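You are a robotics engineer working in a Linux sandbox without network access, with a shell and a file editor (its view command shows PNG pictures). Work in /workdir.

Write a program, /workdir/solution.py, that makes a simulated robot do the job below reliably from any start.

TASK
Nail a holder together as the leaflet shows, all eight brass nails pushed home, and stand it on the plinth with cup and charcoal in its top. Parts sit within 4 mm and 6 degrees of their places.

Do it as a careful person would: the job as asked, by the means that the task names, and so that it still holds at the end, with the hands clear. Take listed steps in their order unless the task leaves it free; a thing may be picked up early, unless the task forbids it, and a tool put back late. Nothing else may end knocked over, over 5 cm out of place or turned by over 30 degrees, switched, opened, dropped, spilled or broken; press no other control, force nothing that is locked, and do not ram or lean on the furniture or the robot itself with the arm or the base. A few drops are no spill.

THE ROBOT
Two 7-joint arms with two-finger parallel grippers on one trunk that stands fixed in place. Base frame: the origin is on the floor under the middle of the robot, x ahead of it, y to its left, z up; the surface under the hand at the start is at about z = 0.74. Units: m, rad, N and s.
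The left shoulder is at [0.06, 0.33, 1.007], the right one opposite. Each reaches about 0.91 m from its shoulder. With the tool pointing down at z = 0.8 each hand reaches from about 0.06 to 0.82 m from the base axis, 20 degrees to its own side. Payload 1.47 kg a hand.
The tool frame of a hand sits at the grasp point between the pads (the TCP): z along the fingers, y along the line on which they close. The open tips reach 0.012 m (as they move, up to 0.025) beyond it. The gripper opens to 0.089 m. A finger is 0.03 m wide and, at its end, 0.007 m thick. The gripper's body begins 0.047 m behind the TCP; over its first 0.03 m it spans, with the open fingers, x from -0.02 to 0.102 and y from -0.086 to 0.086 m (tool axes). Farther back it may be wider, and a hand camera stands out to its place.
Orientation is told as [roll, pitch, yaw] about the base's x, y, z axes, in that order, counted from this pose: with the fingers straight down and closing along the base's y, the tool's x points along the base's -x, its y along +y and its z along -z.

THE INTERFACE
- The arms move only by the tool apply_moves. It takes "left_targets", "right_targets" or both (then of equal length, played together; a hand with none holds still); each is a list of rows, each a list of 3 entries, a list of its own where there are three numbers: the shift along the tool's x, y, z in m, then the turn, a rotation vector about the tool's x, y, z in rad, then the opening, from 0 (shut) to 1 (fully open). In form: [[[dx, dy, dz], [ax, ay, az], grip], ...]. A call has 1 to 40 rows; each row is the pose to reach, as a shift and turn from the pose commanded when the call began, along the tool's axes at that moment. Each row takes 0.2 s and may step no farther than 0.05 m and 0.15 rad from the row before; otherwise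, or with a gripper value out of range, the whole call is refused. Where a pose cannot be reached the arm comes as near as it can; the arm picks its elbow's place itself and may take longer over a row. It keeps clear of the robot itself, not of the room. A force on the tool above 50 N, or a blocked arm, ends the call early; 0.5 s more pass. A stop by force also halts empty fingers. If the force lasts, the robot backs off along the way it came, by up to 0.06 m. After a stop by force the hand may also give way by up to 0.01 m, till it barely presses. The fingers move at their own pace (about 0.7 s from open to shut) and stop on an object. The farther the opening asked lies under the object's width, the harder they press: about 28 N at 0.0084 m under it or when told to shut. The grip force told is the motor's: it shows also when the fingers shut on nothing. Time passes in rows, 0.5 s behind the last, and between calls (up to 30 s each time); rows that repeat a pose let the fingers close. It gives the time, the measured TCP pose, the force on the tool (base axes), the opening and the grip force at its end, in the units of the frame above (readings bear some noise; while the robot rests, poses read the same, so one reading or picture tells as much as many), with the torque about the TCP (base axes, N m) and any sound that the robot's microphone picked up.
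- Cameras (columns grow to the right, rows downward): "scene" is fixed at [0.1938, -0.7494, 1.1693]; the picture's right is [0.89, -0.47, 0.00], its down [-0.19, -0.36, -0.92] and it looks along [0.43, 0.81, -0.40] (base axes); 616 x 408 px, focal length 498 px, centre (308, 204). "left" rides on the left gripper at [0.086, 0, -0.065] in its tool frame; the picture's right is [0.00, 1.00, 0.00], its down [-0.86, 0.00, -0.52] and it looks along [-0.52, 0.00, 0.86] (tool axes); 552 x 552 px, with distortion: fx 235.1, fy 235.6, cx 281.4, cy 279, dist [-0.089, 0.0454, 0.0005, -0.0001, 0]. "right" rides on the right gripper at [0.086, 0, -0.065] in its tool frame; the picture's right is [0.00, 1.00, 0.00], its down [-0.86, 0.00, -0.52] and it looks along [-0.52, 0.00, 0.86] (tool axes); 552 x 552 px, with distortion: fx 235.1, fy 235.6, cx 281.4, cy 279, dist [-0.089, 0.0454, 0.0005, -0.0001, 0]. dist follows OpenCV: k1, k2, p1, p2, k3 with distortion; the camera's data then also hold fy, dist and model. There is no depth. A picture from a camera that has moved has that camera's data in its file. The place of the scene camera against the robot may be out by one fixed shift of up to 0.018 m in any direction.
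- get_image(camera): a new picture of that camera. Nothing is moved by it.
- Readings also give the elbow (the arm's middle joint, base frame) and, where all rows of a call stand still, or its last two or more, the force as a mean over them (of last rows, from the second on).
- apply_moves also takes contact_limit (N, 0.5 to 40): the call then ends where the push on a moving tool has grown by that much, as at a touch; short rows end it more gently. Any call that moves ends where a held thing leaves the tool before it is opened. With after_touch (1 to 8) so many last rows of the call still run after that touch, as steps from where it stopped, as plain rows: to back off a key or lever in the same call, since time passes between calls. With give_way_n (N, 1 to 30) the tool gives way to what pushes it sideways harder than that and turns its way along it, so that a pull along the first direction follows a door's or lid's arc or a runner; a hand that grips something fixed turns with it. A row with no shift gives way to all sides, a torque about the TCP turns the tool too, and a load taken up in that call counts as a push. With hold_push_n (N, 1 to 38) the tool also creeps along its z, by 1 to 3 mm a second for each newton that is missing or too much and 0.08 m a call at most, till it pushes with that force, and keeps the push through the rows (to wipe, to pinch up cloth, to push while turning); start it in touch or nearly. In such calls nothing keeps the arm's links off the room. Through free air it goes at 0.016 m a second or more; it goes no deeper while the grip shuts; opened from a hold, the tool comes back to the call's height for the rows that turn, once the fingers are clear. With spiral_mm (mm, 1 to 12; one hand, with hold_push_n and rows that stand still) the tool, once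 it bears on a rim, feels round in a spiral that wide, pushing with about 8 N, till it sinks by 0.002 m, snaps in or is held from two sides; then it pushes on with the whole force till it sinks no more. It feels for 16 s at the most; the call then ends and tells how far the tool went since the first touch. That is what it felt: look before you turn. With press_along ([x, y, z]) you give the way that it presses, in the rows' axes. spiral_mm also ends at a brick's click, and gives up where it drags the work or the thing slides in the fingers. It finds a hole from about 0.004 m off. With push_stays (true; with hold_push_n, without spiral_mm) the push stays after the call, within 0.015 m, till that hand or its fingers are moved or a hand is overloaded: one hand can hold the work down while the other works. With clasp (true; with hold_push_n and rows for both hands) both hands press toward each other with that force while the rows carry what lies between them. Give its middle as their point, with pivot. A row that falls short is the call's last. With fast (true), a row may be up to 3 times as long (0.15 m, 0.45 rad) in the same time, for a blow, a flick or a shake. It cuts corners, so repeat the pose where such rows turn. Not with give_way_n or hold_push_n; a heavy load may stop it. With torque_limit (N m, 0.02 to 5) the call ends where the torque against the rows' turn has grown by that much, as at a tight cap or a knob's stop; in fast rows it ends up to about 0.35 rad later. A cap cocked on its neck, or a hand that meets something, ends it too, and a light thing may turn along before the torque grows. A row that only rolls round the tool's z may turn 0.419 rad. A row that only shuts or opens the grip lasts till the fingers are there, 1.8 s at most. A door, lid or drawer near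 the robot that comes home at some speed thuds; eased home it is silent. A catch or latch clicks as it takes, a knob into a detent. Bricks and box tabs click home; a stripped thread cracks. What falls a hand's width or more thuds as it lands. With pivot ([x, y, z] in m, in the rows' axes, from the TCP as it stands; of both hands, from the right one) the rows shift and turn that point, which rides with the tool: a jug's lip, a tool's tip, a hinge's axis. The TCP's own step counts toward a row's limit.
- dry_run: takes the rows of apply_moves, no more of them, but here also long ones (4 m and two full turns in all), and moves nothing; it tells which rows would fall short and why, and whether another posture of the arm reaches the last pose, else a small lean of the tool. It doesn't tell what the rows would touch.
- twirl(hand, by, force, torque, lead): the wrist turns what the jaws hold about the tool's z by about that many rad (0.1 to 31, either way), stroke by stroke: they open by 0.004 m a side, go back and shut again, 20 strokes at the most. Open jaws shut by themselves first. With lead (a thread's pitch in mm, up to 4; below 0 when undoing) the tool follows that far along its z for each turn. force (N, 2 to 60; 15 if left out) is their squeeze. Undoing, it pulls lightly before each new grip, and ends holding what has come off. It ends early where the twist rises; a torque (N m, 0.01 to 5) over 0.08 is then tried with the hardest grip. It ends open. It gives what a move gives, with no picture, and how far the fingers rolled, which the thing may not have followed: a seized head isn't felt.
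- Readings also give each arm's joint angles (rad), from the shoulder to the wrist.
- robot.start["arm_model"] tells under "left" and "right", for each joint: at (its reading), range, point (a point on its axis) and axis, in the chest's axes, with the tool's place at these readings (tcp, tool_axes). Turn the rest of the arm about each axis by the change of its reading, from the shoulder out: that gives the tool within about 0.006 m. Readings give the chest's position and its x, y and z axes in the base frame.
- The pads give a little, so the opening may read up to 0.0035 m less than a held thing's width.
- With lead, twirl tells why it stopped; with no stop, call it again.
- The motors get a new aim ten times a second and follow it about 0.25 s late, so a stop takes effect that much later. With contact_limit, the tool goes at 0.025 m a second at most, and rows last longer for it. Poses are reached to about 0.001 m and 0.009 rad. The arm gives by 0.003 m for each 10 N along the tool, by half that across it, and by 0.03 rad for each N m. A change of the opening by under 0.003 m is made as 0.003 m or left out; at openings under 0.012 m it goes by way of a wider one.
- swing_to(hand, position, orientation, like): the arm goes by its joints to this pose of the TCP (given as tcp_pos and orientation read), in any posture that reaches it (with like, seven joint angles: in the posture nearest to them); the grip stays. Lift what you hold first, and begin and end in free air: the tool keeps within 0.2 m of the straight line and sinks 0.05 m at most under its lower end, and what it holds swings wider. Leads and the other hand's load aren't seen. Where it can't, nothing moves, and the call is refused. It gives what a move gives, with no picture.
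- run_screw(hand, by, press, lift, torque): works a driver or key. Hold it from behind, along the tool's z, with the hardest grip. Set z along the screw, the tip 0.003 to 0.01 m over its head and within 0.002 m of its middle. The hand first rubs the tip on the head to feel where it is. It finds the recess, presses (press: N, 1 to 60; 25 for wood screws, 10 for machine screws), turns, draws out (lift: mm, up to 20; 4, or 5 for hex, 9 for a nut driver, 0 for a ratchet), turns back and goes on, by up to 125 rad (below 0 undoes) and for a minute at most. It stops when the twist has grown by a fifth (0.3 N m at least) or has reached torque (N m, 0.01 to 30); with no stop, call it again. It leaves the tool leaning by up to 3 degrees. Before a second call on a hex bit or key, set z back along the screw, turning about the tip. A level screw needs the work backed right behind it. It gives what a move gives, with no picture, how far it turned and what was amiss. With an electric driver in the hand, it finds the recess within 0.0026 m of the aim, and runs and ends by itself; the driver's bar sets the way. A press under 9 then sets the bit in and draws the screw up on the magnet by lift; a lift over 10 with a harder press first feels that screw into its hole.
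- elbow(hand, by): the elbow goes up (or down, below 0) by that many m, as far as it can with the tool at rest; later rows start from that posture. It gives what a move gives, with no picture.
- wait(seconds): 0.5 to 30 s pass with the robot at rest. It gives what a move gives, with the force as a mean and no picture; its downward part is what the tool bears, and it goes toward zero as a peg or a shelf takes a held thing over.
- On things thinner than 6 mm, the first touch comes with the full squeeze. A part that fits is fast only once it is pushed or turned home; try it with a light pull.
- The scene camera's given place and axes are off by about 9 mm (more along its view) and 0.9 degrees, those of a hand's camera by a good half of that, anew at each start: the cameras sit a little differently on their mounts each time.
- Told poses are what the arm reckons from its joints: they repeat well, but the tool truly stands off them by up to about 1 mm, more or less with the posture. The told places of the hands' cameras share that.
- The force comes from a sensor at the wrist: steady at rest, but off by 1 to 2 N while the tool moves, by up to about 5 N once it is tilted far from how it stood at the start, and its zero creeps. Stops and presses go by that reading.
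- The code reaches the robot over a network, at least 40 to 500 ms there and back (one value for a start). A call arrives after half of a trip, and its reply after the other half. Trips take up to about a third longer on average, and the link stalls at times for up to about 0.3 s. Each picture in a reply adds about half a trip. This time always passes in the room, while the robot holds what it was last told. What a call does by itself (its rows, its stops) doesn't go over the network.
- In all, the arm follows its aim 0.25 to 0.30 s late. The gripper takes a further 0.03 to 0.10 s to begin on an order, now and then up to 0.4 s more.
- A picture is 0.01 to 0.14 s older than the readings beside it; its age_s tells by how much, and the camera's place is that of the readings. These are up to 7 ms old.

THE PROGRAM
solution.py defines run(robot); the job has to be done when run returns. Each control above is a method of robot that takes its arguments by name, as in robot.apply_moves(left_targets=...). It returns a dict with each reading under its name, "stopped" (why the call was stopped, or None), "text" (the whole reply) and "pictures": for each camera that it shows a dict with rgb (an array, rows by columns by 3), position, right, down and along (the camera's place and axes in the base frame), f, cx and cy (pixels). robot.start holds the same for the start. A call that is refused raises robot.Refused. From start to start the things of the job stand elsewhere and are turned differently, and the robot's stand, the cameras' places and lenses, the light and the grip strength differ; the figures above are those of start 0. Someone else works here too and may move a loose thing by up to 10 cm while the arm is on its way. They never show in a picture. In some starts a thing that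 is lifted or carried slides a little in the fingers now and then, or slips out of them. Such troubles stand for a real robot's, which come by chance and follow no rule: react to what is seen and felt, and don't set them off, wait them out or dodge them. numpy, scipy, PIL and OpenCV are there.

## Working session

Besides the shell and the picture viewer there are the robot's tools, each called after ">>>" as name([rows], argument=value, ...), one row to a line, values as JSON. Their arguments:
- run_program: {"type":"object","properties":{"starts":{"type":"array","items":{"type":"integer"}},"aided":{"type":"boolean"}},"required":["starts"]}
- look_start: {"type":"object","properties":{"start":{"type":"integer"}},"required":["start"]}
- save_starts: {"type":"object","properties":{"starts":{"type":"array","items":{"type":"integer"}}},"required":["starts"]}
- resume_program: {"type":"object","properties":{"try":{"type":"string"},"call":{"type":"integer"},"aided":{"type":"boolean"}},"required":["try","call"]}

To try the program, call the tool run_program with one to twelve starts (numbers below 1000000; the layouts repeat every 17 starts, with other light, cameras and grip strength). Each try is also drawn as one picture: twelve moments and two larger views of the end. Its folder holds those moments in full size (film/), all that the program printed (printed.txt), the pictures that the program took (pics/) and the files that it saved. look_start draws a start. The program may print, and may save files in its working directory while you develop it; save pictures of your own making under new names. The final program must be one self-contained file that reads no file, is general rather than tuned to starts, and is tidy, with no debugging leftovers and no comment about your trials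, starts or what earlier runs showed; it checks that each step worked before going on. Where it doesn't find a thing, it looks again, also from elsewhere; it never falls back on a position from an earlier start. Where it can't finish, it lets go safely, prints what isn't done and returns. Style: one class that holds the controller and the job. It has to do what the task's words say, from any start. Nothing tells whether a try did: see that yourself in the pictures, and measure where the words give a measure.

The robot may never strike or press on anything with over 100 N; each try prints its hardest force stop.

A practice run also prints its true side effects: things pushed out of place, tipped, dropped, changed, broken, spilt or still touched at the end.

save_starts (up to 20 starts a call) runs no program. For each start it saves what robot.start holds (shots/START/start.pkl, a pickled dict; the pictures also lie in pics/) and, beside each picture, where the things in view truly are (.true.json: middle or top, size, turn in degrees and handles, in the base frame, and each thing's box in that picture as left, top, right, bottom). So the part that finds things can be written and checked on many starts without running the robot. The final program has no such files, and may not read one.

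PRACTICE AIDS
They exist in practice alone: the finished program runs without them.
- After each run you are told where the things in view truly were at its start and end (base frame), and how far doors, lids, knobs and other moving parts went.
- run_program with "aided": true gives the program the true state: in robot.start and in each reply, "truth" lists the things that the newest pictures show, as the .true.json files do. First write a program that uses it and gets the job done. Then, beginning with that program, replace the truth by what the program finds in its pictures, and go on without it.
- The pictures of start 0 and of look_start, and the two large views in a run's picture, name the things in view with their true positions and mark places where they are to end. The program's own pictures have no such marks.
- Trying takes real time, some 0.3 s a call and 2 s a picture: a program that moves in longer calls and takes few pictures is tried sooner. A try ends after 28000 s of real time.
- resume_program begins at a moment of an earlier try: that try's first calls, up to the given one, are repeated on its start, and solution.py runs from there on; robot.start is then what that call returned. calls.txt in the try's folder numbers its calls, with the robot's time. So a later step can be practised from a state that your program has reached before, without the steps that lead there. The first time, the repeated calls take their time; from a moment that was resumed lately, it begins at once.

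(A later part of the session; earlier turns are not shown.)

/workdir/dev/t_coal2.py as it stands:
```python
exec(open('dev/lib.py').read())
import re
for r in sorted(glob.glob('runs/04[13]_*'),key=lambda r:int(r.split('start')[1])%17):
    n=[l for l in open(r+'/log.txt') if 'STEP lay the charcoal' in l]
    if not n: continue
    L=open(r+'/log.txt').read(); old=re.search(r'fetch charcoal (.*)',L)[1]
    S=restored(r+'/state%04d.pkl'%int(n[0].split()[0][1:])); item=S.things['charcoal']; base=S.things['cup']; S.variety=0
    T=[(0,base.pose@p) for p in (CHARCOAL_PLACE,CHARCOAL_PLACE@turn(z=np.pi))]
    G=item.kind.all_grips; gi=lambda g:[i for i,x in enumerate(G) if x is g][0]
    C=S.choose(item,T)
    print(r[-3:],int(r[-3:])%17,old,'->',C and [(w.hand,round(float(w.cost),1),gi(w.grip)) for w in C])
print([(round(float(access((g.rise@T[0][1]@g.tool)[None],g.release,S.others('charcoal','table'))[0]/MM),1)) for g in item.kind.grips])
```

```bash
cd /workdir; cat src/i_carry.py
```

```text
    # Taking, passing and putting

    def refit(self, item, views, spread, frame=None):
        """Corrects a thing's pose from the views. Tells whether they show it there; a hidden nail is taken on trust."""
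        loads = [self.held(hand) for hand, load in self.load.items() if load and load.name != item.name]
        around = solids_of(self.others(item.name, "table") + loads)
        if item.shape is NAIL:
            balls = carry(item.pose, NAIL_BALLS[:, :3])
            screens = [planes for planes in around if item.name in self.things and gap_to(balls - (0, 0, 6 * MM), [planes]).min() > 0]
            if screens and not any(in_sight(view, balls, grown(screens, MM)).mean() > 0.6 for view in views):
                return True
            patches = [patch_of(view, balls, 11 * MM, grown(screens, MM)) for view in views]
            steps = np.vstack([np.zeros(6), self.chance.normal(0, 0.35, (400, 6)) * spread])
            fit = fit_loose_nail if item.name in self.things else functools.partial(fit_nail, frame=frame)
            pose, agreement = fit(patches, [nudged(item.pose, step, frame) for step in steps], spread)
        else:
            steps = self.chance.normal(0, 0.6, (25, 6)) if item.name in self.things else self.chance.normal(0, 0.7, (300, 6))
            pose, agreement = best_fit(views, item.shape, item.pose, spread, around, frame, steps)
        self.log("refit", item.name, agreement, pose, "by", (pose[:3, 3] - item.pose[:3, 3]) @ (np.eye(4) if frame is None else frame)[:3, :3] / MM, rotvec(pose @ inverse(item.pose)) @ (np.eye(4) if frame is None else frame)[:3, :3] / DEG)  #dev
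        shown = agreement > (max(0.56 - 0.02 * self.variety, 0.45) if item.name in self.things else 0.45)
        if shown:
            item.pose = pose
        return shown

    def confirm(self, item, views, spread):
        if not self.refit(item, views, spread):
            item.lost = True
            raise Trouble(f"the {item.name} isn't where it was")

    def check(self, name):
        """Looks whether a thing still stands where it did."""
        item = self.things[name]
        self.confirm(item, self.looks_at([item.pose[:3, 3]] * 2, 0.22, (np.pi / 2, np.pi)), LYING)

    def held(self, hand):
        load = self.load[hand]
        return thing(load.name, load.shape, self.measured(hand) @ load.pose)

    def measure_load(self, hand, views, spread=None, frame=shift(z=0.02)):
        """Corrects how a load sits in a hand, by shifts along and turns about the axes of a frame on the tool."""
        item, tool = self.held(hand), self.measured(hand)
        usual = PINCHED if self.width(hand) < 0.02 else SPANNED if item.size > 0.07 or self.variety else SUNK
        if not self.refit(item, views, spread or usual, tool @ frame):
            raise Trouble(f"the {item.name} isn't to be seen in the {hand} hand")
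        self.load[hand].pose = inverse(tool) @ item.pose

    def inspect(self, hand):
        """Has the other hand look at a load from the side, which shows even a far turn in the fingers."""
        partner, load, middle, across = OTHER[hand], self.load[hand], self.held(hand).pose[:3, 3], self.aim[hand][:3, 1]
        along = unit(across * np.sign(across @ (middle - self.arm[partner].point[0])) - (0, 0, 0.7))
        views = [self.picture(hand)]
        self.set_fingers(partner, WIDE_OPEN)
        with contextlib.suppress(NoWay):
            views.append(self.look(partner, middle, 0.22, np.arctan2(along[1], along[0]), along))
        with contextlib.suppress(Trouble):
            self.measure_load(hand, views, TURNED)
        load.grip = SimpleNamespace(**{**vars(load.grip), "tool": inverse(load.pose)})

    def reach(self, hand, tool, force=5, slack=2.5 * MM):
        """Feels its way to a pose, and goes back if it meets something before. A single touch may be a mere brush."""
        start = self.aim[hand]
        for _ in range(2):
            if self.move(hand, tool, slack + 3 * MM, contact_limit=force) or close(self.aim[hand], tool, slack, 0.05):
                return
        self.move(hand, start)
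        raise Trouble(f"the {hand} hand met something")

    def grasp(self, hand, item, grip):
        width = self.set_fingers(hand, grip.width - grip.play - 8 * MM)
        if abs(width - grip.width) > grip.play:
            self.set_fingers(hand, grip.opening)
            raise Trouble(f"the {hand} hand missed the {item.name}")
        pose = inverse(self.measured(hand)) @ item.pose @ grip.tool
        load = self.load[hand] = thing(item.name, item.shape, shift(pose[0, 3], 0, pose[2, 3]) @ inverse(grip.tool))
        load.width, load.grip = width, grip

    def let_go(self, hand):
        load, self.load[hand] = self.load[hand], None
        self.set_fingers(hand, load.grip.release)

    def hover(self, hand, tool, least, opening=None):
        """Takes a hand close to a pose, with a straight way left. Gives the shift from that pose."""
        self.make_way(OTHER[hand], tool)
        pose = self.clear_of(hand, tool, 10 * MM, least, opening)
        self.travel(hand, pose, tool)
        return pose @ inverse(tool)

    def take(self, item, way):
        """Picks a thing up. Till that has worked, it counts as lost."""
        hand, grip = way.hand, way.grip
        item.pose = way.pose
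        self.set_fingers(hand, WIDE_OPEN)
        offset = self.hover(hand, item.pose @ grip.tool, 0.04, grip.opening)
        self.confirm(item, [self.picture(hand)], LYING)
        tool = (item.pose if sure(grip) else way.pose) @ grip.tool
        room = access(tool[None], grip.opening, self.others(item.name, "table"))[0]
        if room < -MM or not close(way.pose, item.pose, *(0.03, 0.6) if sure(grip) else (3 * MM, 0.2)):
            raise Trouble(f"the {item.name} lies otherwise than it seemed")
        self.opening[hand], item.lost = grip.opening, True
        self.move(hand, offset @ tool)
        ground = self.others(item.name) if item.shape is NAIL else [self.things["table"]]
        if clearance([tool], grip.opening, ground)[0] < 2.5 * MM:
            self.reach(hand, shift(z=-3.5 * MM) @ tool, 3, 6 * MM)
        else:
            self.reach(hand, tool)
        self.grasp(hand, item, grip)
        self.taken_from = self.things.pop(item.name).pose
        self.move(hand, self.clear_of(hand, tool, 10 * MM, 0.04), contact_limit=15)

    def hand_over(self, giver, grip):
        taker, load, spread, frame = OTHER[giver], self.load[giver], LOOSE, shift(z=0.02)
        if load.shape is NAIL:
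            tilt = 0.6 if load.width > HEAD_RADIUS else 0
            spread, frame = [0.01, 0.01, 0.01, tilt, tilt, 0], load.pose
        else:
            self.measure_load(giver, [self.picture(giver)])
        near = grip.tool @ shift(z=-0.02 - 0.45 * load.size)
        far = near @ shift(x=-0.075, z=-0.03)
        pose = self.meeting(giver, grip, far)
        self.set_fingers(taker, grip.opening)
        self.make_way(taker, pose)
        self.travel(giver, pose, pose @ shift(z=-0.07))
        item = self.held(giver)
        self.travel(taker, item.pose @ far, item.pose @ grip.tool)
        views = [self.picture(taker)]
        self.move(taker, item.pose @ near)
        self.measure_load(giver, views + [self.picture(taker)], spread, frame)
        item = self.held(giver)
        self.move(taker, item.pose @ near)
        self.reach(taker, item.pose @ grip.tool, 4, 3 * MM)
        self.grasp(taker, item, grip)
        self.let_go(giver)
        self.move(giver, pose @ shift(z=-0.07))

    def fetch(self, item, targets):
        """Gets a thing into a hand that can bring it to one of the (cost, pose) targets. Gives hand and pose."""
        for load in self.load.values():
            if load and load is not item:
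                self.find_again(self.set_aside(load))
        for _ in range(6):
            chain = self.choose(item, targets)
            if chain:
                self.log("fetch", item.name, *[f"{way.hand} {way.cost:.1f} g{([g is way.grip for g in item.kind.all_grips] + [True]).index(True)}" for way in chain])  #dev
                if not self.load[chain[0].hand]:
                    self.take(item, chain[0])
                for giver, taker in zip(chain, chain[1:]):
                    if giver.hand != taker.hand:
                        self.hand_over(giver.hand, taker.grip)
                return chain[-1].hand, self.best_target(chain[-1].hand, targets)
            if not self.ways(item, targets, item.kind.grips, True):
                break
            item = self.set_aside(item)
            item = self.find_again(item) if item.lost else item
        raise Trouble(f"there is no way to hold the {item.name}")

    def set_aside(self, item):
        """Lays a thing on a free part of the table that is easy to reach. If it can't be gripped, it is pushed."""
        pick = self.cheapest([(way.cost, way) for way in self.picks(item, item.kind.all_grips)])
        if not pick and item.shape is NAIL and self.variety % 4 < 3:
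            pick = self.best_pinch(item)
        if not pick:
            return self.dislodge(item)
        self.log("aside", item.name, pick.hand, pick.cost, ([g is pick.grip for g in item.kind.all_grips] + [True]).index(True))  #dev
        if not self.load[pick.hand]:
            self.take(item, pick)
        load, targets = self.load[pick.hand], []
        for extra, pose in ((0, self.held(pick.hand).pose), (3, DOWN @ load.pose)):
            foot, tips = (-(points @ pose[2, :3]).min() for points in (item.shape.corners, carry(load.grip.tool, hand_shape(load.width).corners)))
            targets += [(cost + extra + max(tips - foot, 0) / MM, shift(*spot) @ turn(z=yaw * DEG) @ placed(pose, (0, 0, max(foot, tips) + 0.5 * MM)))
                        for cost, spot in self.open_spots(item, 5) for yaw in range(0, 360, 45)]
        tool = self.best_target(pick.hand, targets) @ inverse(load.pose)
        self.hover(pick.hand, tool, 0.03)
        item = self.set_down(pick.hand, tool, 25 * MM)
        item.lost = True
        return item

    def dislodge(self, item):
        """Pushes a thing out of a tight place. A nail at the foot of the plinth is freed by pushing that away."""
        plinth = self.things["plinth"]
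        if item.shape is not NAIL or gaps(item.pose[None, :3, 3], [plinth])[0] > 12 * MM:
            return self.push(item)
        self.find_again(self.push(plinth))
        item.lost = True
        return item

    def push(self, item):
        """Pushes a thing toward the open with the shut finger tips."""
        hand, tool, way = self.best_push(item)
        self.set_fingers(hand, WIDE_OPEN)
        offset = self.hover(hand, shift(*item.pose[:3, 3]) @ tool, 0.04, MM)
        self.confirm(item, [self.picture(hand)], LYING)
        tool, item.lost = shift(*item.pose[:3, 3]) @ tool, True
        self.opening[hand] = 0
        self.move(hand, offset @ tool)
        self.reach(hand, shift(z=-3 * MM) @ tool, 3, 6 * MM)
        self.move(hand, shift(z=MM) @ placed(tool, self.measured(hand)[:3, 3]))
        self.move(hand, shift(*way) @ self.aim[hand], 1, 2 * MM, contact_limit=8)
        self.move(hand, self.clear_of(hand, self.aim[hand], AIR, 0.05), contact_limit=15)
        return item

    def set_down(self, hand, tool, slack, bears=True):
        """Lowers a load to a pose or till it bears on something near it, and lets it go there."""
        load, start, width = self.load[hand], self.aim[hand], self.width(hand)
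        deepest = shift(z=-(slack + 4 * MM) * bears) @ tool
        self.move(hand, deepest, 2 * slack + 6 * MM, contact_limit=10 if load.size > 0.07 else 4)
        if not close(self.measured(hand), tool, slack + MM, 0.1) or abs(self.width(hand) - width) > slack / 5:
            self.move(hand, start)
            raise Trouble(f"the {load.name} doesn't come to rest where it should")
        self.move(hand, shift(z=self.measured(hand)[2, 3] - self.aim[hand][2, 3]) @ self.aim[hand])
        item = self.note(load.name, load.shape, self.held(hand).pose)
        self.let_go(hand)
        self.move(hand, self.clear_of(hand, self.aim[hand], AIR, 0.05), contact_limit=10)
        if self.room(hand, [self.aim[hand]], WIDE_OPEN)[0] > 5 * MM:
            self.set_fingers(hand, WIDE_OPEN)
        return item

    def base_in(self, views, base, insist=False):
        """Where the views show a thing that something is put on. The jig is fixed, so it tells how the arm is off."""
        around = solids_of(self.others(base.name, "table") + [self.held(hand) for hand in OTHER if self.load[hand]])
        if base.kind:
            insist = insist and edges_shown(views, base.shape, base.pose, around) > 0.09
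            (self.confirm if insist else self.refit)(base, views, LYING)
            return base.pose
        pose, agreement, _ = fit_pose(views, base.shape, base.pose, SLIGHT, around, (10, 7, 5, 3, 2, 1.5))
        self.log("base", agreement, inverse(base.pose) @ pose)  #dev
        return pose if agreement > 0.45 else base.pose

    def check_supports(self, load, target):
        """Has the free hand look whether the things that a load is to rest on are still there."""
        outline = carry(target, edge_samples(load.shape, 5 * MM).points)
        supports = [item for item in self.others() if item.kind and item.shape is not NAIL and gaps(outline, [item]).min() < 3 * MM]
        views = self.looks_at([target[:3, 3]] * 2) if supports else []
        for item in supports:
            self.confirm(item, views, SEATED)

    def seated(self, item, base, place, views):
        """Whether the views show a thing in its place on a base."""
        target = self.base_in(views, base) @ place
        item.pose, agreement, _ = fit_pose(views, item.shape, target, SEATED, solids_of(self.others(item.name, "table")), (4, 3, 2, 1.5))
        self.log("sits", item.name, agreement, inverse(target) @ item.pose)  #dev
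        return (agreement > 0.6 or self.refit(item, views, LOOSE)) and sits(item, target)

    def place(self, name, base, *places):
        """Brings a thing to any of its places on a base, unless it is there."""
        base, item = self.things[base], self.things.get(name)
        if item and any(sits(item, base.pose @ place, 5 * MM) for place in places):
            return
        hand, target = self.fetch(item or self.load[LEFT] or self.load[RIGHT], [(0, base.pose @ place) for place in places])
        load, place = self.load[hand], inverse(base.pose) @ target
        if self.variety % 3 == 2:
            self.check_supports(load, target)
        offset = self.hover(hand, load.grip.rise @ target @ inverse(load.pose), 0.02)
        views, before = [self.picture(hand)], load.pose
        self.measure_load(hand, views)
        if load.width < 0.02 and not close(load.pose, before, 2 * MM, 2 * DEG):
            self.inspect(hand)
            self.make_way(OTHER[hand], target @ inverse(load.pose))
        seen = self.base_in(views, base, self.variety % 2 == 0)
        tool = load.grip.rise @ seen @ place @ inverse(load.pose)
        if access(tool[None], load.width, self.others())[0] < -3 * MM:
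            raise Trouble(f"the {name} has turned so that the hand has no room")
        self.move(hand, shift(z=-5 * MM) @ offset @ tool)
        item = self.set_down(hand, tool, 3.5 * MM, not load.grip.rise[2, 3])
        views = [self.picture(hand)]
        if not self.seated(item, base, place, views):
            views += self.looks_at([item.pose[:3, 3] + offset for offset in 4 * AROUND[::2]], 0.2)
            if not self.seated(item, base, place, views):
                self.confirm(item, views, LOOSE)
                raise Trouble(f"the {name} doesn't sit in its place")
```

```bash
cd /workdir; cat src/h_handle.py; cat src/g_find.py
```

```text
    # Choosing hands and grips

    def ways(self, item, poses, grips, putting=False, hands=(LEFT, RIGHT)):
        """The ways in which a hand can hold a thing at any of the (cost, pose) pairs, the best first."""
        ways, others = [], self.others(item.name, "table")
        for grip in sorted(grips, key=lambda grip: grip.cost):
            if sum(way.cost < grip.cost for way in ways) > 60 and not putting:
                break
            rise, opening = (grip.rise, grip.release) if putting else (np.eye(4), grip.opening)
            tools = np.array([rise @ pose @ grip.tool for _, pose in poses])
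            possible = clearance(tools, opening, [self.things["table"]]) > -MM
            if not possible.any() or clearance([grip.tool], opening, [thing("", item.shape, np.eye(4))])[0] < -MM:
                continue
            for (cost, pose), tool, room in zip(itertools.compress(poses, possible), tools[possible], access(tools[possible], opening, others)):
                for hand in hands if room > 0 else ():
                    crossing = 7 * max(-SIDE[hand] * tool[1, 3] - 0.05, 0) + 30 * max(0.36 - norm(tool[:2, 3] - self.arm[OTHER[hand]].point[0, :2]), 0)
                    effort = self.plan(hand, [ways_out(tool), tool], haste=0.1 * (self.load[hand] is item))[0]
                    if effort < np.inf:
                        ways.append(SimpleNamespace(cost=cost + grip.cost + squeeze(room) + crossing + effort, hand=hand, grip=grip, pose=pose))
        return sorted(ways, key=lambda way: way.cost)

    def picks(self, item, grips):
        """The ways to pick a thing up, or the way in which it is held. Awkward ways don't count for a nail."""
        holds = [SimpleNamespace(cost=0, hand=hand, grip=item.grip) for hand in OTHER if self.load[hand] is item]
        return holds or [way for way in self.ways(item, [(0, item.pose @ twin) for twin in item.kind.twins], grips)
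                         if item.shape is not NAIL or way.cost < 8 + self.variety]

    def choose(self, item, targets):
        """The best ways to hold a thing one after the other, from picking it up to having it at a target."""
        def cost(chain):
            return sum(way.cost for way in chain) + 4 * sum(a.hand != b.hand for a, b in zip(chain, chain[1:]))

        def judge(chain):
            return 0 if chain[-2].hand == chain[-1].hand or can_pass(chain[-2].grip, chain[-1].grip) else np.inf

        kind = item.kind
        for first, between, last in ((kind.grips, [], kind.grips), (kind.all_grips, kind.between, kind.last)):
            chains = [[pick] for pick in self.picks(item, first)]
            chains += [[pick, SimpleNamespace(cost=grip.cost, hand=OTHER[pick.hand], grip=grip)]
                       for pick, in chains for grip in between if can_pass(pick.grip, grip)]
            last = [*last, item.grip] if item.grip and item.shape is not NAIL else last
            puts = {(put.hand, id(put.grip)): put for put in self.ways(item, targets, last if chains else [], True)[::-1]}
            chains = [chain + [put] for chain in chains for put in puts.values() if put.hand != chain[-1].hand or put.grip is chain[-1].grip]
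            best = self.cheapest([(cost(chain), chain) for chain in chains], judge)
            if best:
                return best
        return None

    def best_target(self, hand, targets):
        """The one of the (cost, pose) targets that a hand can best bring its load to."""
        load = self.load[hand]
        ways = self.ways(load, targets, [load.grip], True, [hand])
        if not ways:
            raise Trouble(f"there is no room to put the {load.name}")
        return self.cheapest([(way.cost, way.pose) for way in ways])

    def open_spots(self, item, count):
        """(Cost, point) pairs on the table that both hands reach well, with room for a thing and away from the edge."""
        jig = self.things["jig"].pose
        grid = ground_grid(TABLE[0] + 0.05, TABLE[1] - 0.05, 0.01).reshape(-1, 2)
        points = carry(jig, at_height(grid, 0.005))
        room = gaps(points, self.others(item.name, "table")) - min(item.size, 0.06)
        far = np.max([norm(points[:, :2] - arm.point[0, :2]) for arm in self.arm.values()], 0)
        inside = grid[:, 0] - TABLE[0, 0]
        costs = (15 * norm(points[:, :2] - HANDY) + 150 * (0.04 - room).clip(0) + np.where(room > 0.015, 0, np.inf)
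                 + 30 * (0.11 - inside).clip(0) + 100 * (item.size - inside).clip(0) + 100 * (far - 0.72).clip(0))
        spots = []
        while len(spots) < count and costs.min() < np.inf:
            spots.append((costs.min(), at_height(points[costs.argmin(), :2], TABLE_TOP)))
            costs[norm(points - spots[-1][1]) < 0.07] = np.inf
        return spots

    def meeting(self, giver, grip, first):
        """Where a hand best holds out its load for its partner to come by way of a first pose and grip it."""
        taker, load = OTHER[giver], self.load[giver]
        relative = load.pose @ grip.tool
        facing = unit(relative[:3, 2] - [0, 0, 1]) * SIDE[giver]
        upright = turn_between(facing, [0, 1, 0]) @ shift(*-carry(relative, [0, 0, 0.02]))
        spots = self.open_spots(load, 5)
        spots += [(spots[0][0] + 8, (self.things["jig"].pose[0, 3] + x, 0, TABLE_TOP)) for x in (-0.14, -0.05)]
        options = []
        for (cost, spot), z, yaw, roll, pitch in itertools.product(spots, (0.06, 0.1, 0.15, 0.21, 0.28), both_ways(25), both_ways(25), range(0, 360, 30)):
            pose = shift(*spot) @ shift(z=z) @ turn(z=yaw * DEG) @ turn(x=roll * DEG) @ turn(y=pitch * DEG) @ upright
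            pointing = pose[:3, 2] + (pose @ relative)[:3, 2]
            options.append((cost / 2 + 12 * z + (abs(yaw) + abs(roll)) / 80 + norm(pointing) - pointing @ [0.4, 0, -0.9], pose))

        def judge(pose):
            taking = [pose @ load.pose @ first, pose @ relative]
            rooms = clearance([pose], load.width, self.others(), load), clearance(taking, grip.opening, self.others())
            if np.concatenate(rooms).min() < 0.03:
                return np.inf
            cost = self.plan(giver, [pose, pose @ shift(z=-0.07)], haste=0.04)[0]
            return cost + self.plan(taker, taking, haste=0.01)[0] - 1.5 if cost < np.inf else cost

        pose = self.cheapest(options, judge)
        if pose is None:
            raise Trouble(f"the hands can't meet to pass the {load.name}")
        return pose

    def strain(self, poses):
        """The cost of poses that are too far for either arm."""
        return 500 * max(min(max(overreach(arm, pose) for pose in poses) for arm in self.arm.values()) + 0.02, 0)

    def optima(self, fault, bounds):
        """Searches an angle and numbers within bounds for the least fault, in each eighth of a turn."""
        def searched(angle, span, rounds, start="latinhypercube"):
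            return differential_evolution(fault, [(angle - span, angle + span), *bounds], maxiter=rounds, popsize=5, init=start, rng=self.chance, polish=False)

        rough = sorted((searched(angle, 0.4, 35) for angle in np.arange(8) * np.pi / 4), key=lambda best: best.fun)
        return [searched(best.x[0], 0.8, 90, best.population) for best in rough[:3]] + rough[3:]

    def best_pinch(self, item):
        """The best way to catch a nail in a tight place, however it then sits in the fingers.

        Its head should lie midway between them, as it rolls off when one finger comes first.
        """
        def stance(numbers):
            yaw, roll, lean, aside, off, opening = numbers
            tool = turn(z=yaw) @ turn(roll, lean) @ DOWN
            tips = carry(tool, (aside, off * opening, tip_reach(opening)))
            lowest = carry(tool, hand_probes(round(opening / MM))[0])[:, 2].min()
            return placed(tool, (*(head - tips)[:2], body[:, 2].min() - lowest)), opening

        def fault(numbers):
            tool, opening = stance(numbers)
            aside, off, depth = (carry(inverse(tool), head) - (0, 0, tip_reach(opening))) / MM
            cover = min(-depth, 15.5 - abs(aside), 0.85 * (13 - abs(aside)) - 0.53 * depth)
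            return (squeeze(access(shift(z=2 * MM) @ tool[None], opening, others)[0]) + squeeze(1.5 * gaps(body, [hand_at(tool, opening)]).min() - MM)
                    + max(4.5 - cover, 0) ** 2 + 0.4 * abs(off) + 4 * (tool[:3, 1] @ item.pose[:3, 2]) ** 2 + 20 * abs(numbers[1]) + 40 * opening + self.strain([tool]))

        head, others, ways = item.pose[:3, 3], self.others(item.name, "table"), []
        body = carry(item.pose, np.vstack([NAIL.corners, NAIL_BALLS[:, :3]]))
        for best in self.optima(fault, [(-0.15, 0.15), (-0.7, 0.7), (-0.016, 0.016), (-0.4, 0.4), (0.012, 0.044)]):
            tool, opening = stance(best.x)
            grip = grips_at(inverse(item.pose) @ shift(z=1.5 * MM) @ tool @ shift(z=tip_reach(12 * MM)), 12, opening / MM, cost=best.fun, play=11)[0]
            ways += self.ways(item, [(0, item.pose)], [grip])
            self.log("pinch?", best.fun, tool @ DOWN, best.x[3:] * (1000, 1, 1000), [round(way.cost, 1) for way in ways if way.grip is grip])  #dev
        return self.cheapest([(way.cost, way) for way in ways if way.grip.cost < 25])

    def best_push(self, item):
        """The best push on a thing: the hand, its pose from the thing's middle, and its way."""
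        def stroke(numbers):
            bearing, roll, lean, yaw, aside, back, far = numbers
            tool = turn(roll, lean) @ turn(z=yaw) @ DOWN
            tips = carry(tool, hand_probes(0)[0])
            weights = np.exp(-tips[:, 2] / (4 * MM))
            lowest = np.r_[np.average(tips[:, :2], 0, weights), tips[:, 2].min() - body[:, 2].min()]
            start, end = carry(turn(z=bearing), [(-back, aside, 0), (far - back, aside, 0)])
            return shift(*start - lowest) @ tool, end - start

        def stages(tool, way):
            return [shift(*middle + part * way + (0, 0, 2 * MM)) @ tool for part in np.linspace(0, 1, 9)]

        def fault(numbers):
            tool, way = stroke(numbers)
            tools = stages(tool, way)
            touch = gaps(body - np.linspace(0, way, 20)[:, None], [hand_at(shift(z=-2 * MM) @ tool, 0)])
            shove = way * np.maximum.accumulate(touch[:, heavy].min(1) < 0).mean()
            free = gaps(middle + body * (1, 1, 0.3) + np.linspace(0, shove, 4)[1:, None], others).min(1)
            return (squeeze(min(clearance(tools, 0, others).min(), 2 * touch[0].min())) + self.strain(tools[::8]) + 4 * norm(numbers[1:3])
                    + 6 * abs(numbers[4]) / item.size + 300 * abs(0.035 - norm(shove)) + 20 * (not shove.any())
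                    + (0.03 - free).clip(0) @ (80, 80, 200) + (-free).clip(0).sum() / MM + 100 * (norm((middle + shove)[:2] - HANDY) - norm(middle[:2] - HANDY)))

        def judge(option):
            hand, tool, way = option
            tools = stages(tool, way)
            astray = norm((middle + way)[:2] - HANDY) > max(norm(middle[:2] - HANDY), 0.42)
            if astray or clearance(tools, 0, others).min() < 0:
                return np.inf
            return self.plan(hand, [shift(z=0.07) @ tools[0], *tools[::8]])[0]

        middle, others, options = item.pose[:3, 3], self.others(item.name, "table"), []
        outline = np.vstack([item.shape.corners, edge_samples(item.shape, item.size / 5).points])
        body = carry(item.pose, outline) - middle
        heavy = norm(body) < (1.5 * HEAD_RADIUS if item.shape is NAIL else np.inf)
        for best in self.optima(fault, [(-0.7, 0.7), (-0.7, 0.7), (-4, 4), (-item.size, item.size), (0, item.size + 0.02), (0.01, 0.06)]):
            options += [(best.fun, (hand, *stroke(best.x))) for hand in OTHER]
            self.log("push?", best.fun, stroke(best.x)[0] @ DOWN, stroke(best.x)[1] / MM, best.x[4])  #dev
        best = self.cheapest(options, judge)
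        if not best:
            raise Trouble(f"there is no way to shift the {item.name}")
        return best

    # Finding

    def find_jig(self):
        view = self.picture(LEFT)
        for point in ((0.55, 0.1), (0.65, 0.25), (0.45, -0.05), None):
            guess = search([view], JIG, shift(z=TABLE_TOP), (0.3, -0.3), (0.9, 0.45), np.arange(-30, 31, 2) * DEG, 1, 4 * MM)[0][1]
            if jig_in(view, guess, 0.02, np.arange(-2, 3) * DEG)[1] > 0.45:
                return guess
            if point:
                view = self.look(LEFT, np.r_[point, TABLE_TOP], 0.42, 0)
        raise Trouble("the jig isn't to be seen")

    def survey(self):
        """Looks the table over, calibrates both cameras on the jig and finds the things."""
        jig = self.find_jig()
        self.note("jig", JIG, jig)
        self.note("borders", BORDERS, jig)
        self.note("unseen", union(box((-300, 400), (-600, 600), (0, 90)), moved(LEAFLET, shift(0.1))), jig)
        views = {LEFT: [], RIGHT: []}
        for hand, x, y, distance, yaw in SURVEY:
            views[hand].append(self.look(hand, carry(jig, [x, y, 0.02]), distance, yaw * DEG + 0.4 * self.variety))
        jigs = []
        for hand in (RIGHT, LEFT):
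            nearest = sorted(views[hand], key=lambda view: norm(view.camera[:2, 3] - jig[:2, 3]))[:4]
            jig, agreement, self.correction[hand] = calibrated(nearest, jig)
            jigs.append(jig)
            self.log("calibrated", hand, agreement, jig, self.correction[hand])  #dev
            if agreement < 0.5:
                raise Trouble(f"the {hand} camera can't be calibrated on the jig")
            for view in views[hand]:
                view.camera = view.told @ self.correction[hand]
                view.free = free_of_hand(view, 2.5 * MM)
        del self.things["unseen"]
        jig = shift(*np.mean(jigs, 0)[:3, 3]) @ turn(z=heading(np.mean(jigs, 0)))
        self.note("jig", JIG, jig)
        self.note("borders", BORDERS, jig)
        views = views[LEFT] + views[RIGHT]
        foot = search(views, LEAFLET, shift(z=TABLE_TOP), carry(jig, [0.05, -0.2, 0]), carry(jig, [0.25, 0.2, 0]),
                      heading(jig) + np.arange(-10, 11, 2) * DEG, 1, 5 * MM)[0][1]
        self.note("leaflet", LEAFLET, fit_pose(views, LEAFLET, foot, LYING, solids_at(JIG, jig))[0])
        for name in ("keyhole panel 1", "keyhole panel 2", "side panel 1", "side panel 2", "plinth", "nail block", "cup", "charcoal"):
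            self.locate(name, views, *(jig[:2, 3] + TABLE))
        for name, (shape, panel) in STANDS.items():
            first, second = self.things[panel + " 1"].pose, self.things[panel + " 2"].pose
            self.note(name, shape, shift(*(first[:2, 3] + second[:2, 3]) / 2, TABLE_TOP) @ turn(z=heading(first)))
        self.locate_nails(views, *(jig[:2, 3] + TABLE))

    def locate(self, name, views, low, high):
        """Searches the views for a thing that rests in its usual way between two corners."""
        kind, others, best = KINDS[name.rstrip(" 12")], self.others(name, *STANDS), 0.2
        for score, pose in search(views, kind.shape, shift(z=TABLE_TOP) @ kind.rest, low, high, kind.yaws, 10):
            if score * 0.95 > best:
                pose, agreement, _ = fit_pose(views, kind.shape, pose, LYING, solids_of(others), (4, 2, 1.5))
                if score * agreement > best and gaps(carry(pose, core_of(kind.shape)), others).min() > 0:
                    best = score * agreement
                    self.note(name, kind.shape, pose)
        self.log("located", name, best, self.things[name].pose if best > 0.2 else None)  #dev
        if best <= 0.2:
            raise Trouble(f"the {name} isn't to be seen")

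    def is_new(self, point):
        """Whether a point is off the known nails, loose or driven."""
        holes = np.vstack([carry(self.things["jig"].pose @ bay @ FACE_PLACE, HOLES) for bay in (BAY_A, BAY_B)])
        driven = norm((holes[:-self.nails_left] - point) * (1, 1, 0.5)) < 8 * MM
        return gaps(point[None], self.loose_nails())[0] > 3 * MM and not driven.any()

    def new_brass(self, views, low, high):
        """Where the views show brass between two corners that isn't a known nail."""
        solids = solids_of([item for item in self.others("table") if item.shape is not NAIL])
        for plainness, spot in brass_spots(views, solids, low, high):
            if self.is_new(spot):
                yield plainness, spot, solids

    def note_nail(self, kind, pose):
        self.nails_seen += 1
        return self.note(f"{kind} {self.nails_seen}", NAIL, pose)

    def locate_nails(self, views, low, high):
        for plainness, spot, solids in self.new_brass(views, low, high):
            if len(self.loose_nails()) < self.nails_left and plainness > 0.09:
                pose, like = resting_nail(views, spot, solids, LYING_NAILS)
                self.log("nail", plainness, like, pose)  #dev
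                if like * plainness > 0.085:
                    self.note_nail("nail", pose)

    def looks_at(self, points, distance=0.25, yaws=()):
        """Views of as many of the points as a free hand can look at."""
        views = []
        for point, yaw in zip(points, [*yaws, *self.chance.uniform(0.5, 1.5, len(points)) * np.pi]):
            hand = min(OTHER, key=lambda hand: norm(point - self.arm[hand].point[0]) + bool(self.load[hand]))
            with contextlib.suppress(NoWay):
                self.make_way(OTHER[hand], shift(*point) @ shift(z=distance - 0.07) @ DOWN)
                self.set_fingers(hand, WIDE_OPEN)
                views.append(self.look(hand, point, distance, yaw))
        if not views:
            raise Trouble("no hand can look there")
        return views

    def lookouts(self, place=None):
        """Views with the corners of the area that they cover: first round a place, then of the whole table."""
        jig = self.things["jig"].pose
        if place is not None:
            middle = np.clip(place[:2], *(jig[:2, 3] + TABLE * 0.8))
            points = at_height(middle + np.array(circle(0.085, 5)) + self.chance.normal(0, 0.01, (5, 2)), TABLE_TOP + 0.02)
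            yield self.looks_at(points), middle - 0.2, middle + 0.2
        points = carry(jig, [(x, y, 0.02) for y in np.linspace(-0.42, 0.38, 7) for x in (-0.15, 0, 0.17) if x <= 0 or abs(y) > 0.25])
        yield self.looks_at(points + self.chance.normal(0, 0.01, points.shape)), *(jig[:2, 3] + TABLE * 1.05)

    def find_nail(self, place=None):
        """Looks for one more nail, with a close look at everything that might be one."""
        for views, low, high in self.lookouts(place):
            for plainness, spot, solids in itertools.islice(self.new_brass(views, low, high), 3 + self.variety):
                yaws = (np.arange(4) + self.chance.uniform()) * np.pi / 2
                near = self.looks_at([spot - 0.045 * turn(z=yaw)[:3, 0] for yaw in yaws], 0.15, yaws)
                pose, like = fallen_nail(near, spot, solids, self.chance)
                self.log("fallen nail", plainness, spot / MM, like, pose)  #dev
                if like > 0.6 and self.is_new(pose[:3, 3]):
                    return self.note_nail("fallen nail", pose)
        raise Trouble("a nail isn't to be seen")

    def find_again(self, item):
        """Looks for a thing that has been moved or has fallen, and gives it as it now lies."""
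        if item.shape is NAIL:
            del self.things[item.name]
            return self.find_nail(item.pose[:3, 3])
        item.lost, others = True, self.others(item.name)
        sunk = [shift(z=-depth) @ item.pose for depth in np.arange(0, item.pose[2, 3] - TABLE_TOP, 6 * MM)]
        for views, low, high in self.lookouts(item.pose[:3, 3]):
            resting = [pose for _, pose in search(views, item.shape, shift(z=TABLE_TOP) @ item.kind.rest, low, high, item.kind.yaws, 6)]
            fits = [weighed_fit(views, item.shape, pose, LYING, others, 1.05) for pose in [item.pose] + resting]
            fallen = [self.taken_from] + sunk + search_fallen(views, item.shape, others, low, high, self.chance)
            fits += [weighed_fit(views, item.shape, pose, LOOSE, others, 1) for pose in fallen]
            pose, merit = max(fits, key=lambda fit: fit[1])
            self.log("found", item.name, merit, pose, np.array([fit[1] for fit in fits]).round(2))  #dev
            if merit > 0.55 - 0.02 * self.variety:
                return self.note(item.name, item.shape, pose)
        raise Trouble(f"the {item.name} isn't to be seen")
```

```bash
cd /workdir; python3 dev/build.py dev/x_coal.py; timeout 550 python3 dev/t_coal2.py 2>&1 | tail -30; grep -n "def sits" -A12 src/*.py
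```

```text
built 2446
unused: []
unknown attrs: ['last']
255 0 right 0.1 g1 right 2.0 g1 -> [('right', 0.1, 1), ('right', 2.0, 1)]
238 0 right 0.1 g1 right 2.0 g1 -> [('right', 0.0, 1), ('right', 2.0, 1)]
239 1 right 0.1 g1 right 2.0 g1 -> [('right', 0.1, 1), ('right', 2.0, 1)]
256 1 right 0.1 g0 right 2.1 g0 -> [('right', 0.1, 0), ('right', 2.0, 0)]
274 2 right 0.0 g0 right 2.0 g0 -> [('right', 0.0, 0), ('right', 2.0, 0)]
257 2 right 0.0 g1 right 2.0 g1 -> [('right', 0.0, 1), ('right', 2.0, 1)]
258 3 right 0.0 g1 right 1.9 g1 -> [('right', 0.0, 1), ('right', 2.0, 1)]
241 3 right 0.0 g1 right 2.0 g1 -> [('right', 0.0, 1), ('right', 2.0, 1)]
242 4 right 1.8 g6 right 3.1 g6 -> [('right', 1.7, 6), ('right', 2.8, 6)]
259 4 right 1.7 g6 right 2.7 g6 -> [('right', 1.7, 6), ('right', 2.7, 6)]
243 5 right 0.0 g0 right 1.9 g0 -> [('right', 0.0, 0), ('right', 2.0, 0)]
244 6 right 0.4 g1 right 2.0 g1 -> [('right', 0.4, 1), ('right', 2.0, 1)]
245 7 right 1.5 g1 right 1.9 g1 -> [('right', 1.4, 1), ('right', 2.0, 1)]
246 8 right 0.0 g1 right 2.0 g1 -> [('right', 0.0, 1), ('right', 2.0, 1)]
247 9 right 0.1 g0 right 1.9 g0 -> [('right', 0.1, 0), ('right', 2.0, 0)]
248 10 right 0.0 g0 right 2.0 g0 -> [('right', 0.0, 0), ('right', 2.0, 0)]
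249 11 right 0.6 g3 right 2.4 g3 -> [('right', 0.7, 3), ('right', 2.4, 3)]
284 12 right 0.8 g7 right 2.8 g7 -> [('right', 0.8, 7), ('right', 2.8, 7)]
267 12 right 0.8 g7 right 2.7 g7 -> [('right', 0.8, 7), ('right', 2.7, 7)]
251 13 right 0.4 g3 right 2.4 g3 -> [('right', 0.4, 3), ('right', 2.4, 3)]
252 14 right 0.7 g7 right 2.7 g7 -> [('right', 0.7, 7), ('right', 2.7, 7)]
253 15 right 0.0 g1 right 2.0 g1 -> [('right', 0.0, 1), ('right', 2.0, 1)]
254 16 right 0.0 g1 right 2.0 g1 -> [('right', 0.0, 1), ('right', 2.0, 1)]
[1.6, 1.6, 1.6, 1.6, 1.6, 1.6, 1.6, 1.6, 1.6, 1.6, 1.6, 1.6, 1.6, 1.6]
src/f_job.py:73:def sits(item, pose, slack=4 * MM):
src/f_job.py-74-    """Whether no corner of a thing stands out by more than the slack from the room that it has at a pose."""
src/f_job.py-75-    room = CHARCOAL_ROOM if item.shape is CHARCOAL else item.shape
src/f_job.py-76-    return gap_to(carry(inverse(pose) @ item.pose, item.shape.corners), room.solids).max() < slack
src/f_job.py-77-
src/f_job.py-78-
src/f_job.py-79-class Job:
src/f_job.py-80-    """The controller of the two arms, and the job that they do."""
src/f_job.py-81-
src/f_job.py-82-    def __init__(self, robot):
src/f_job.py-83-        self.robot = robot
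src/f_job.py-84-        self.mishaps = Trouble, robot.Refused, ValueError, LookupError
src/f_job.py-85-        self.readings = dict(robot.start)
```

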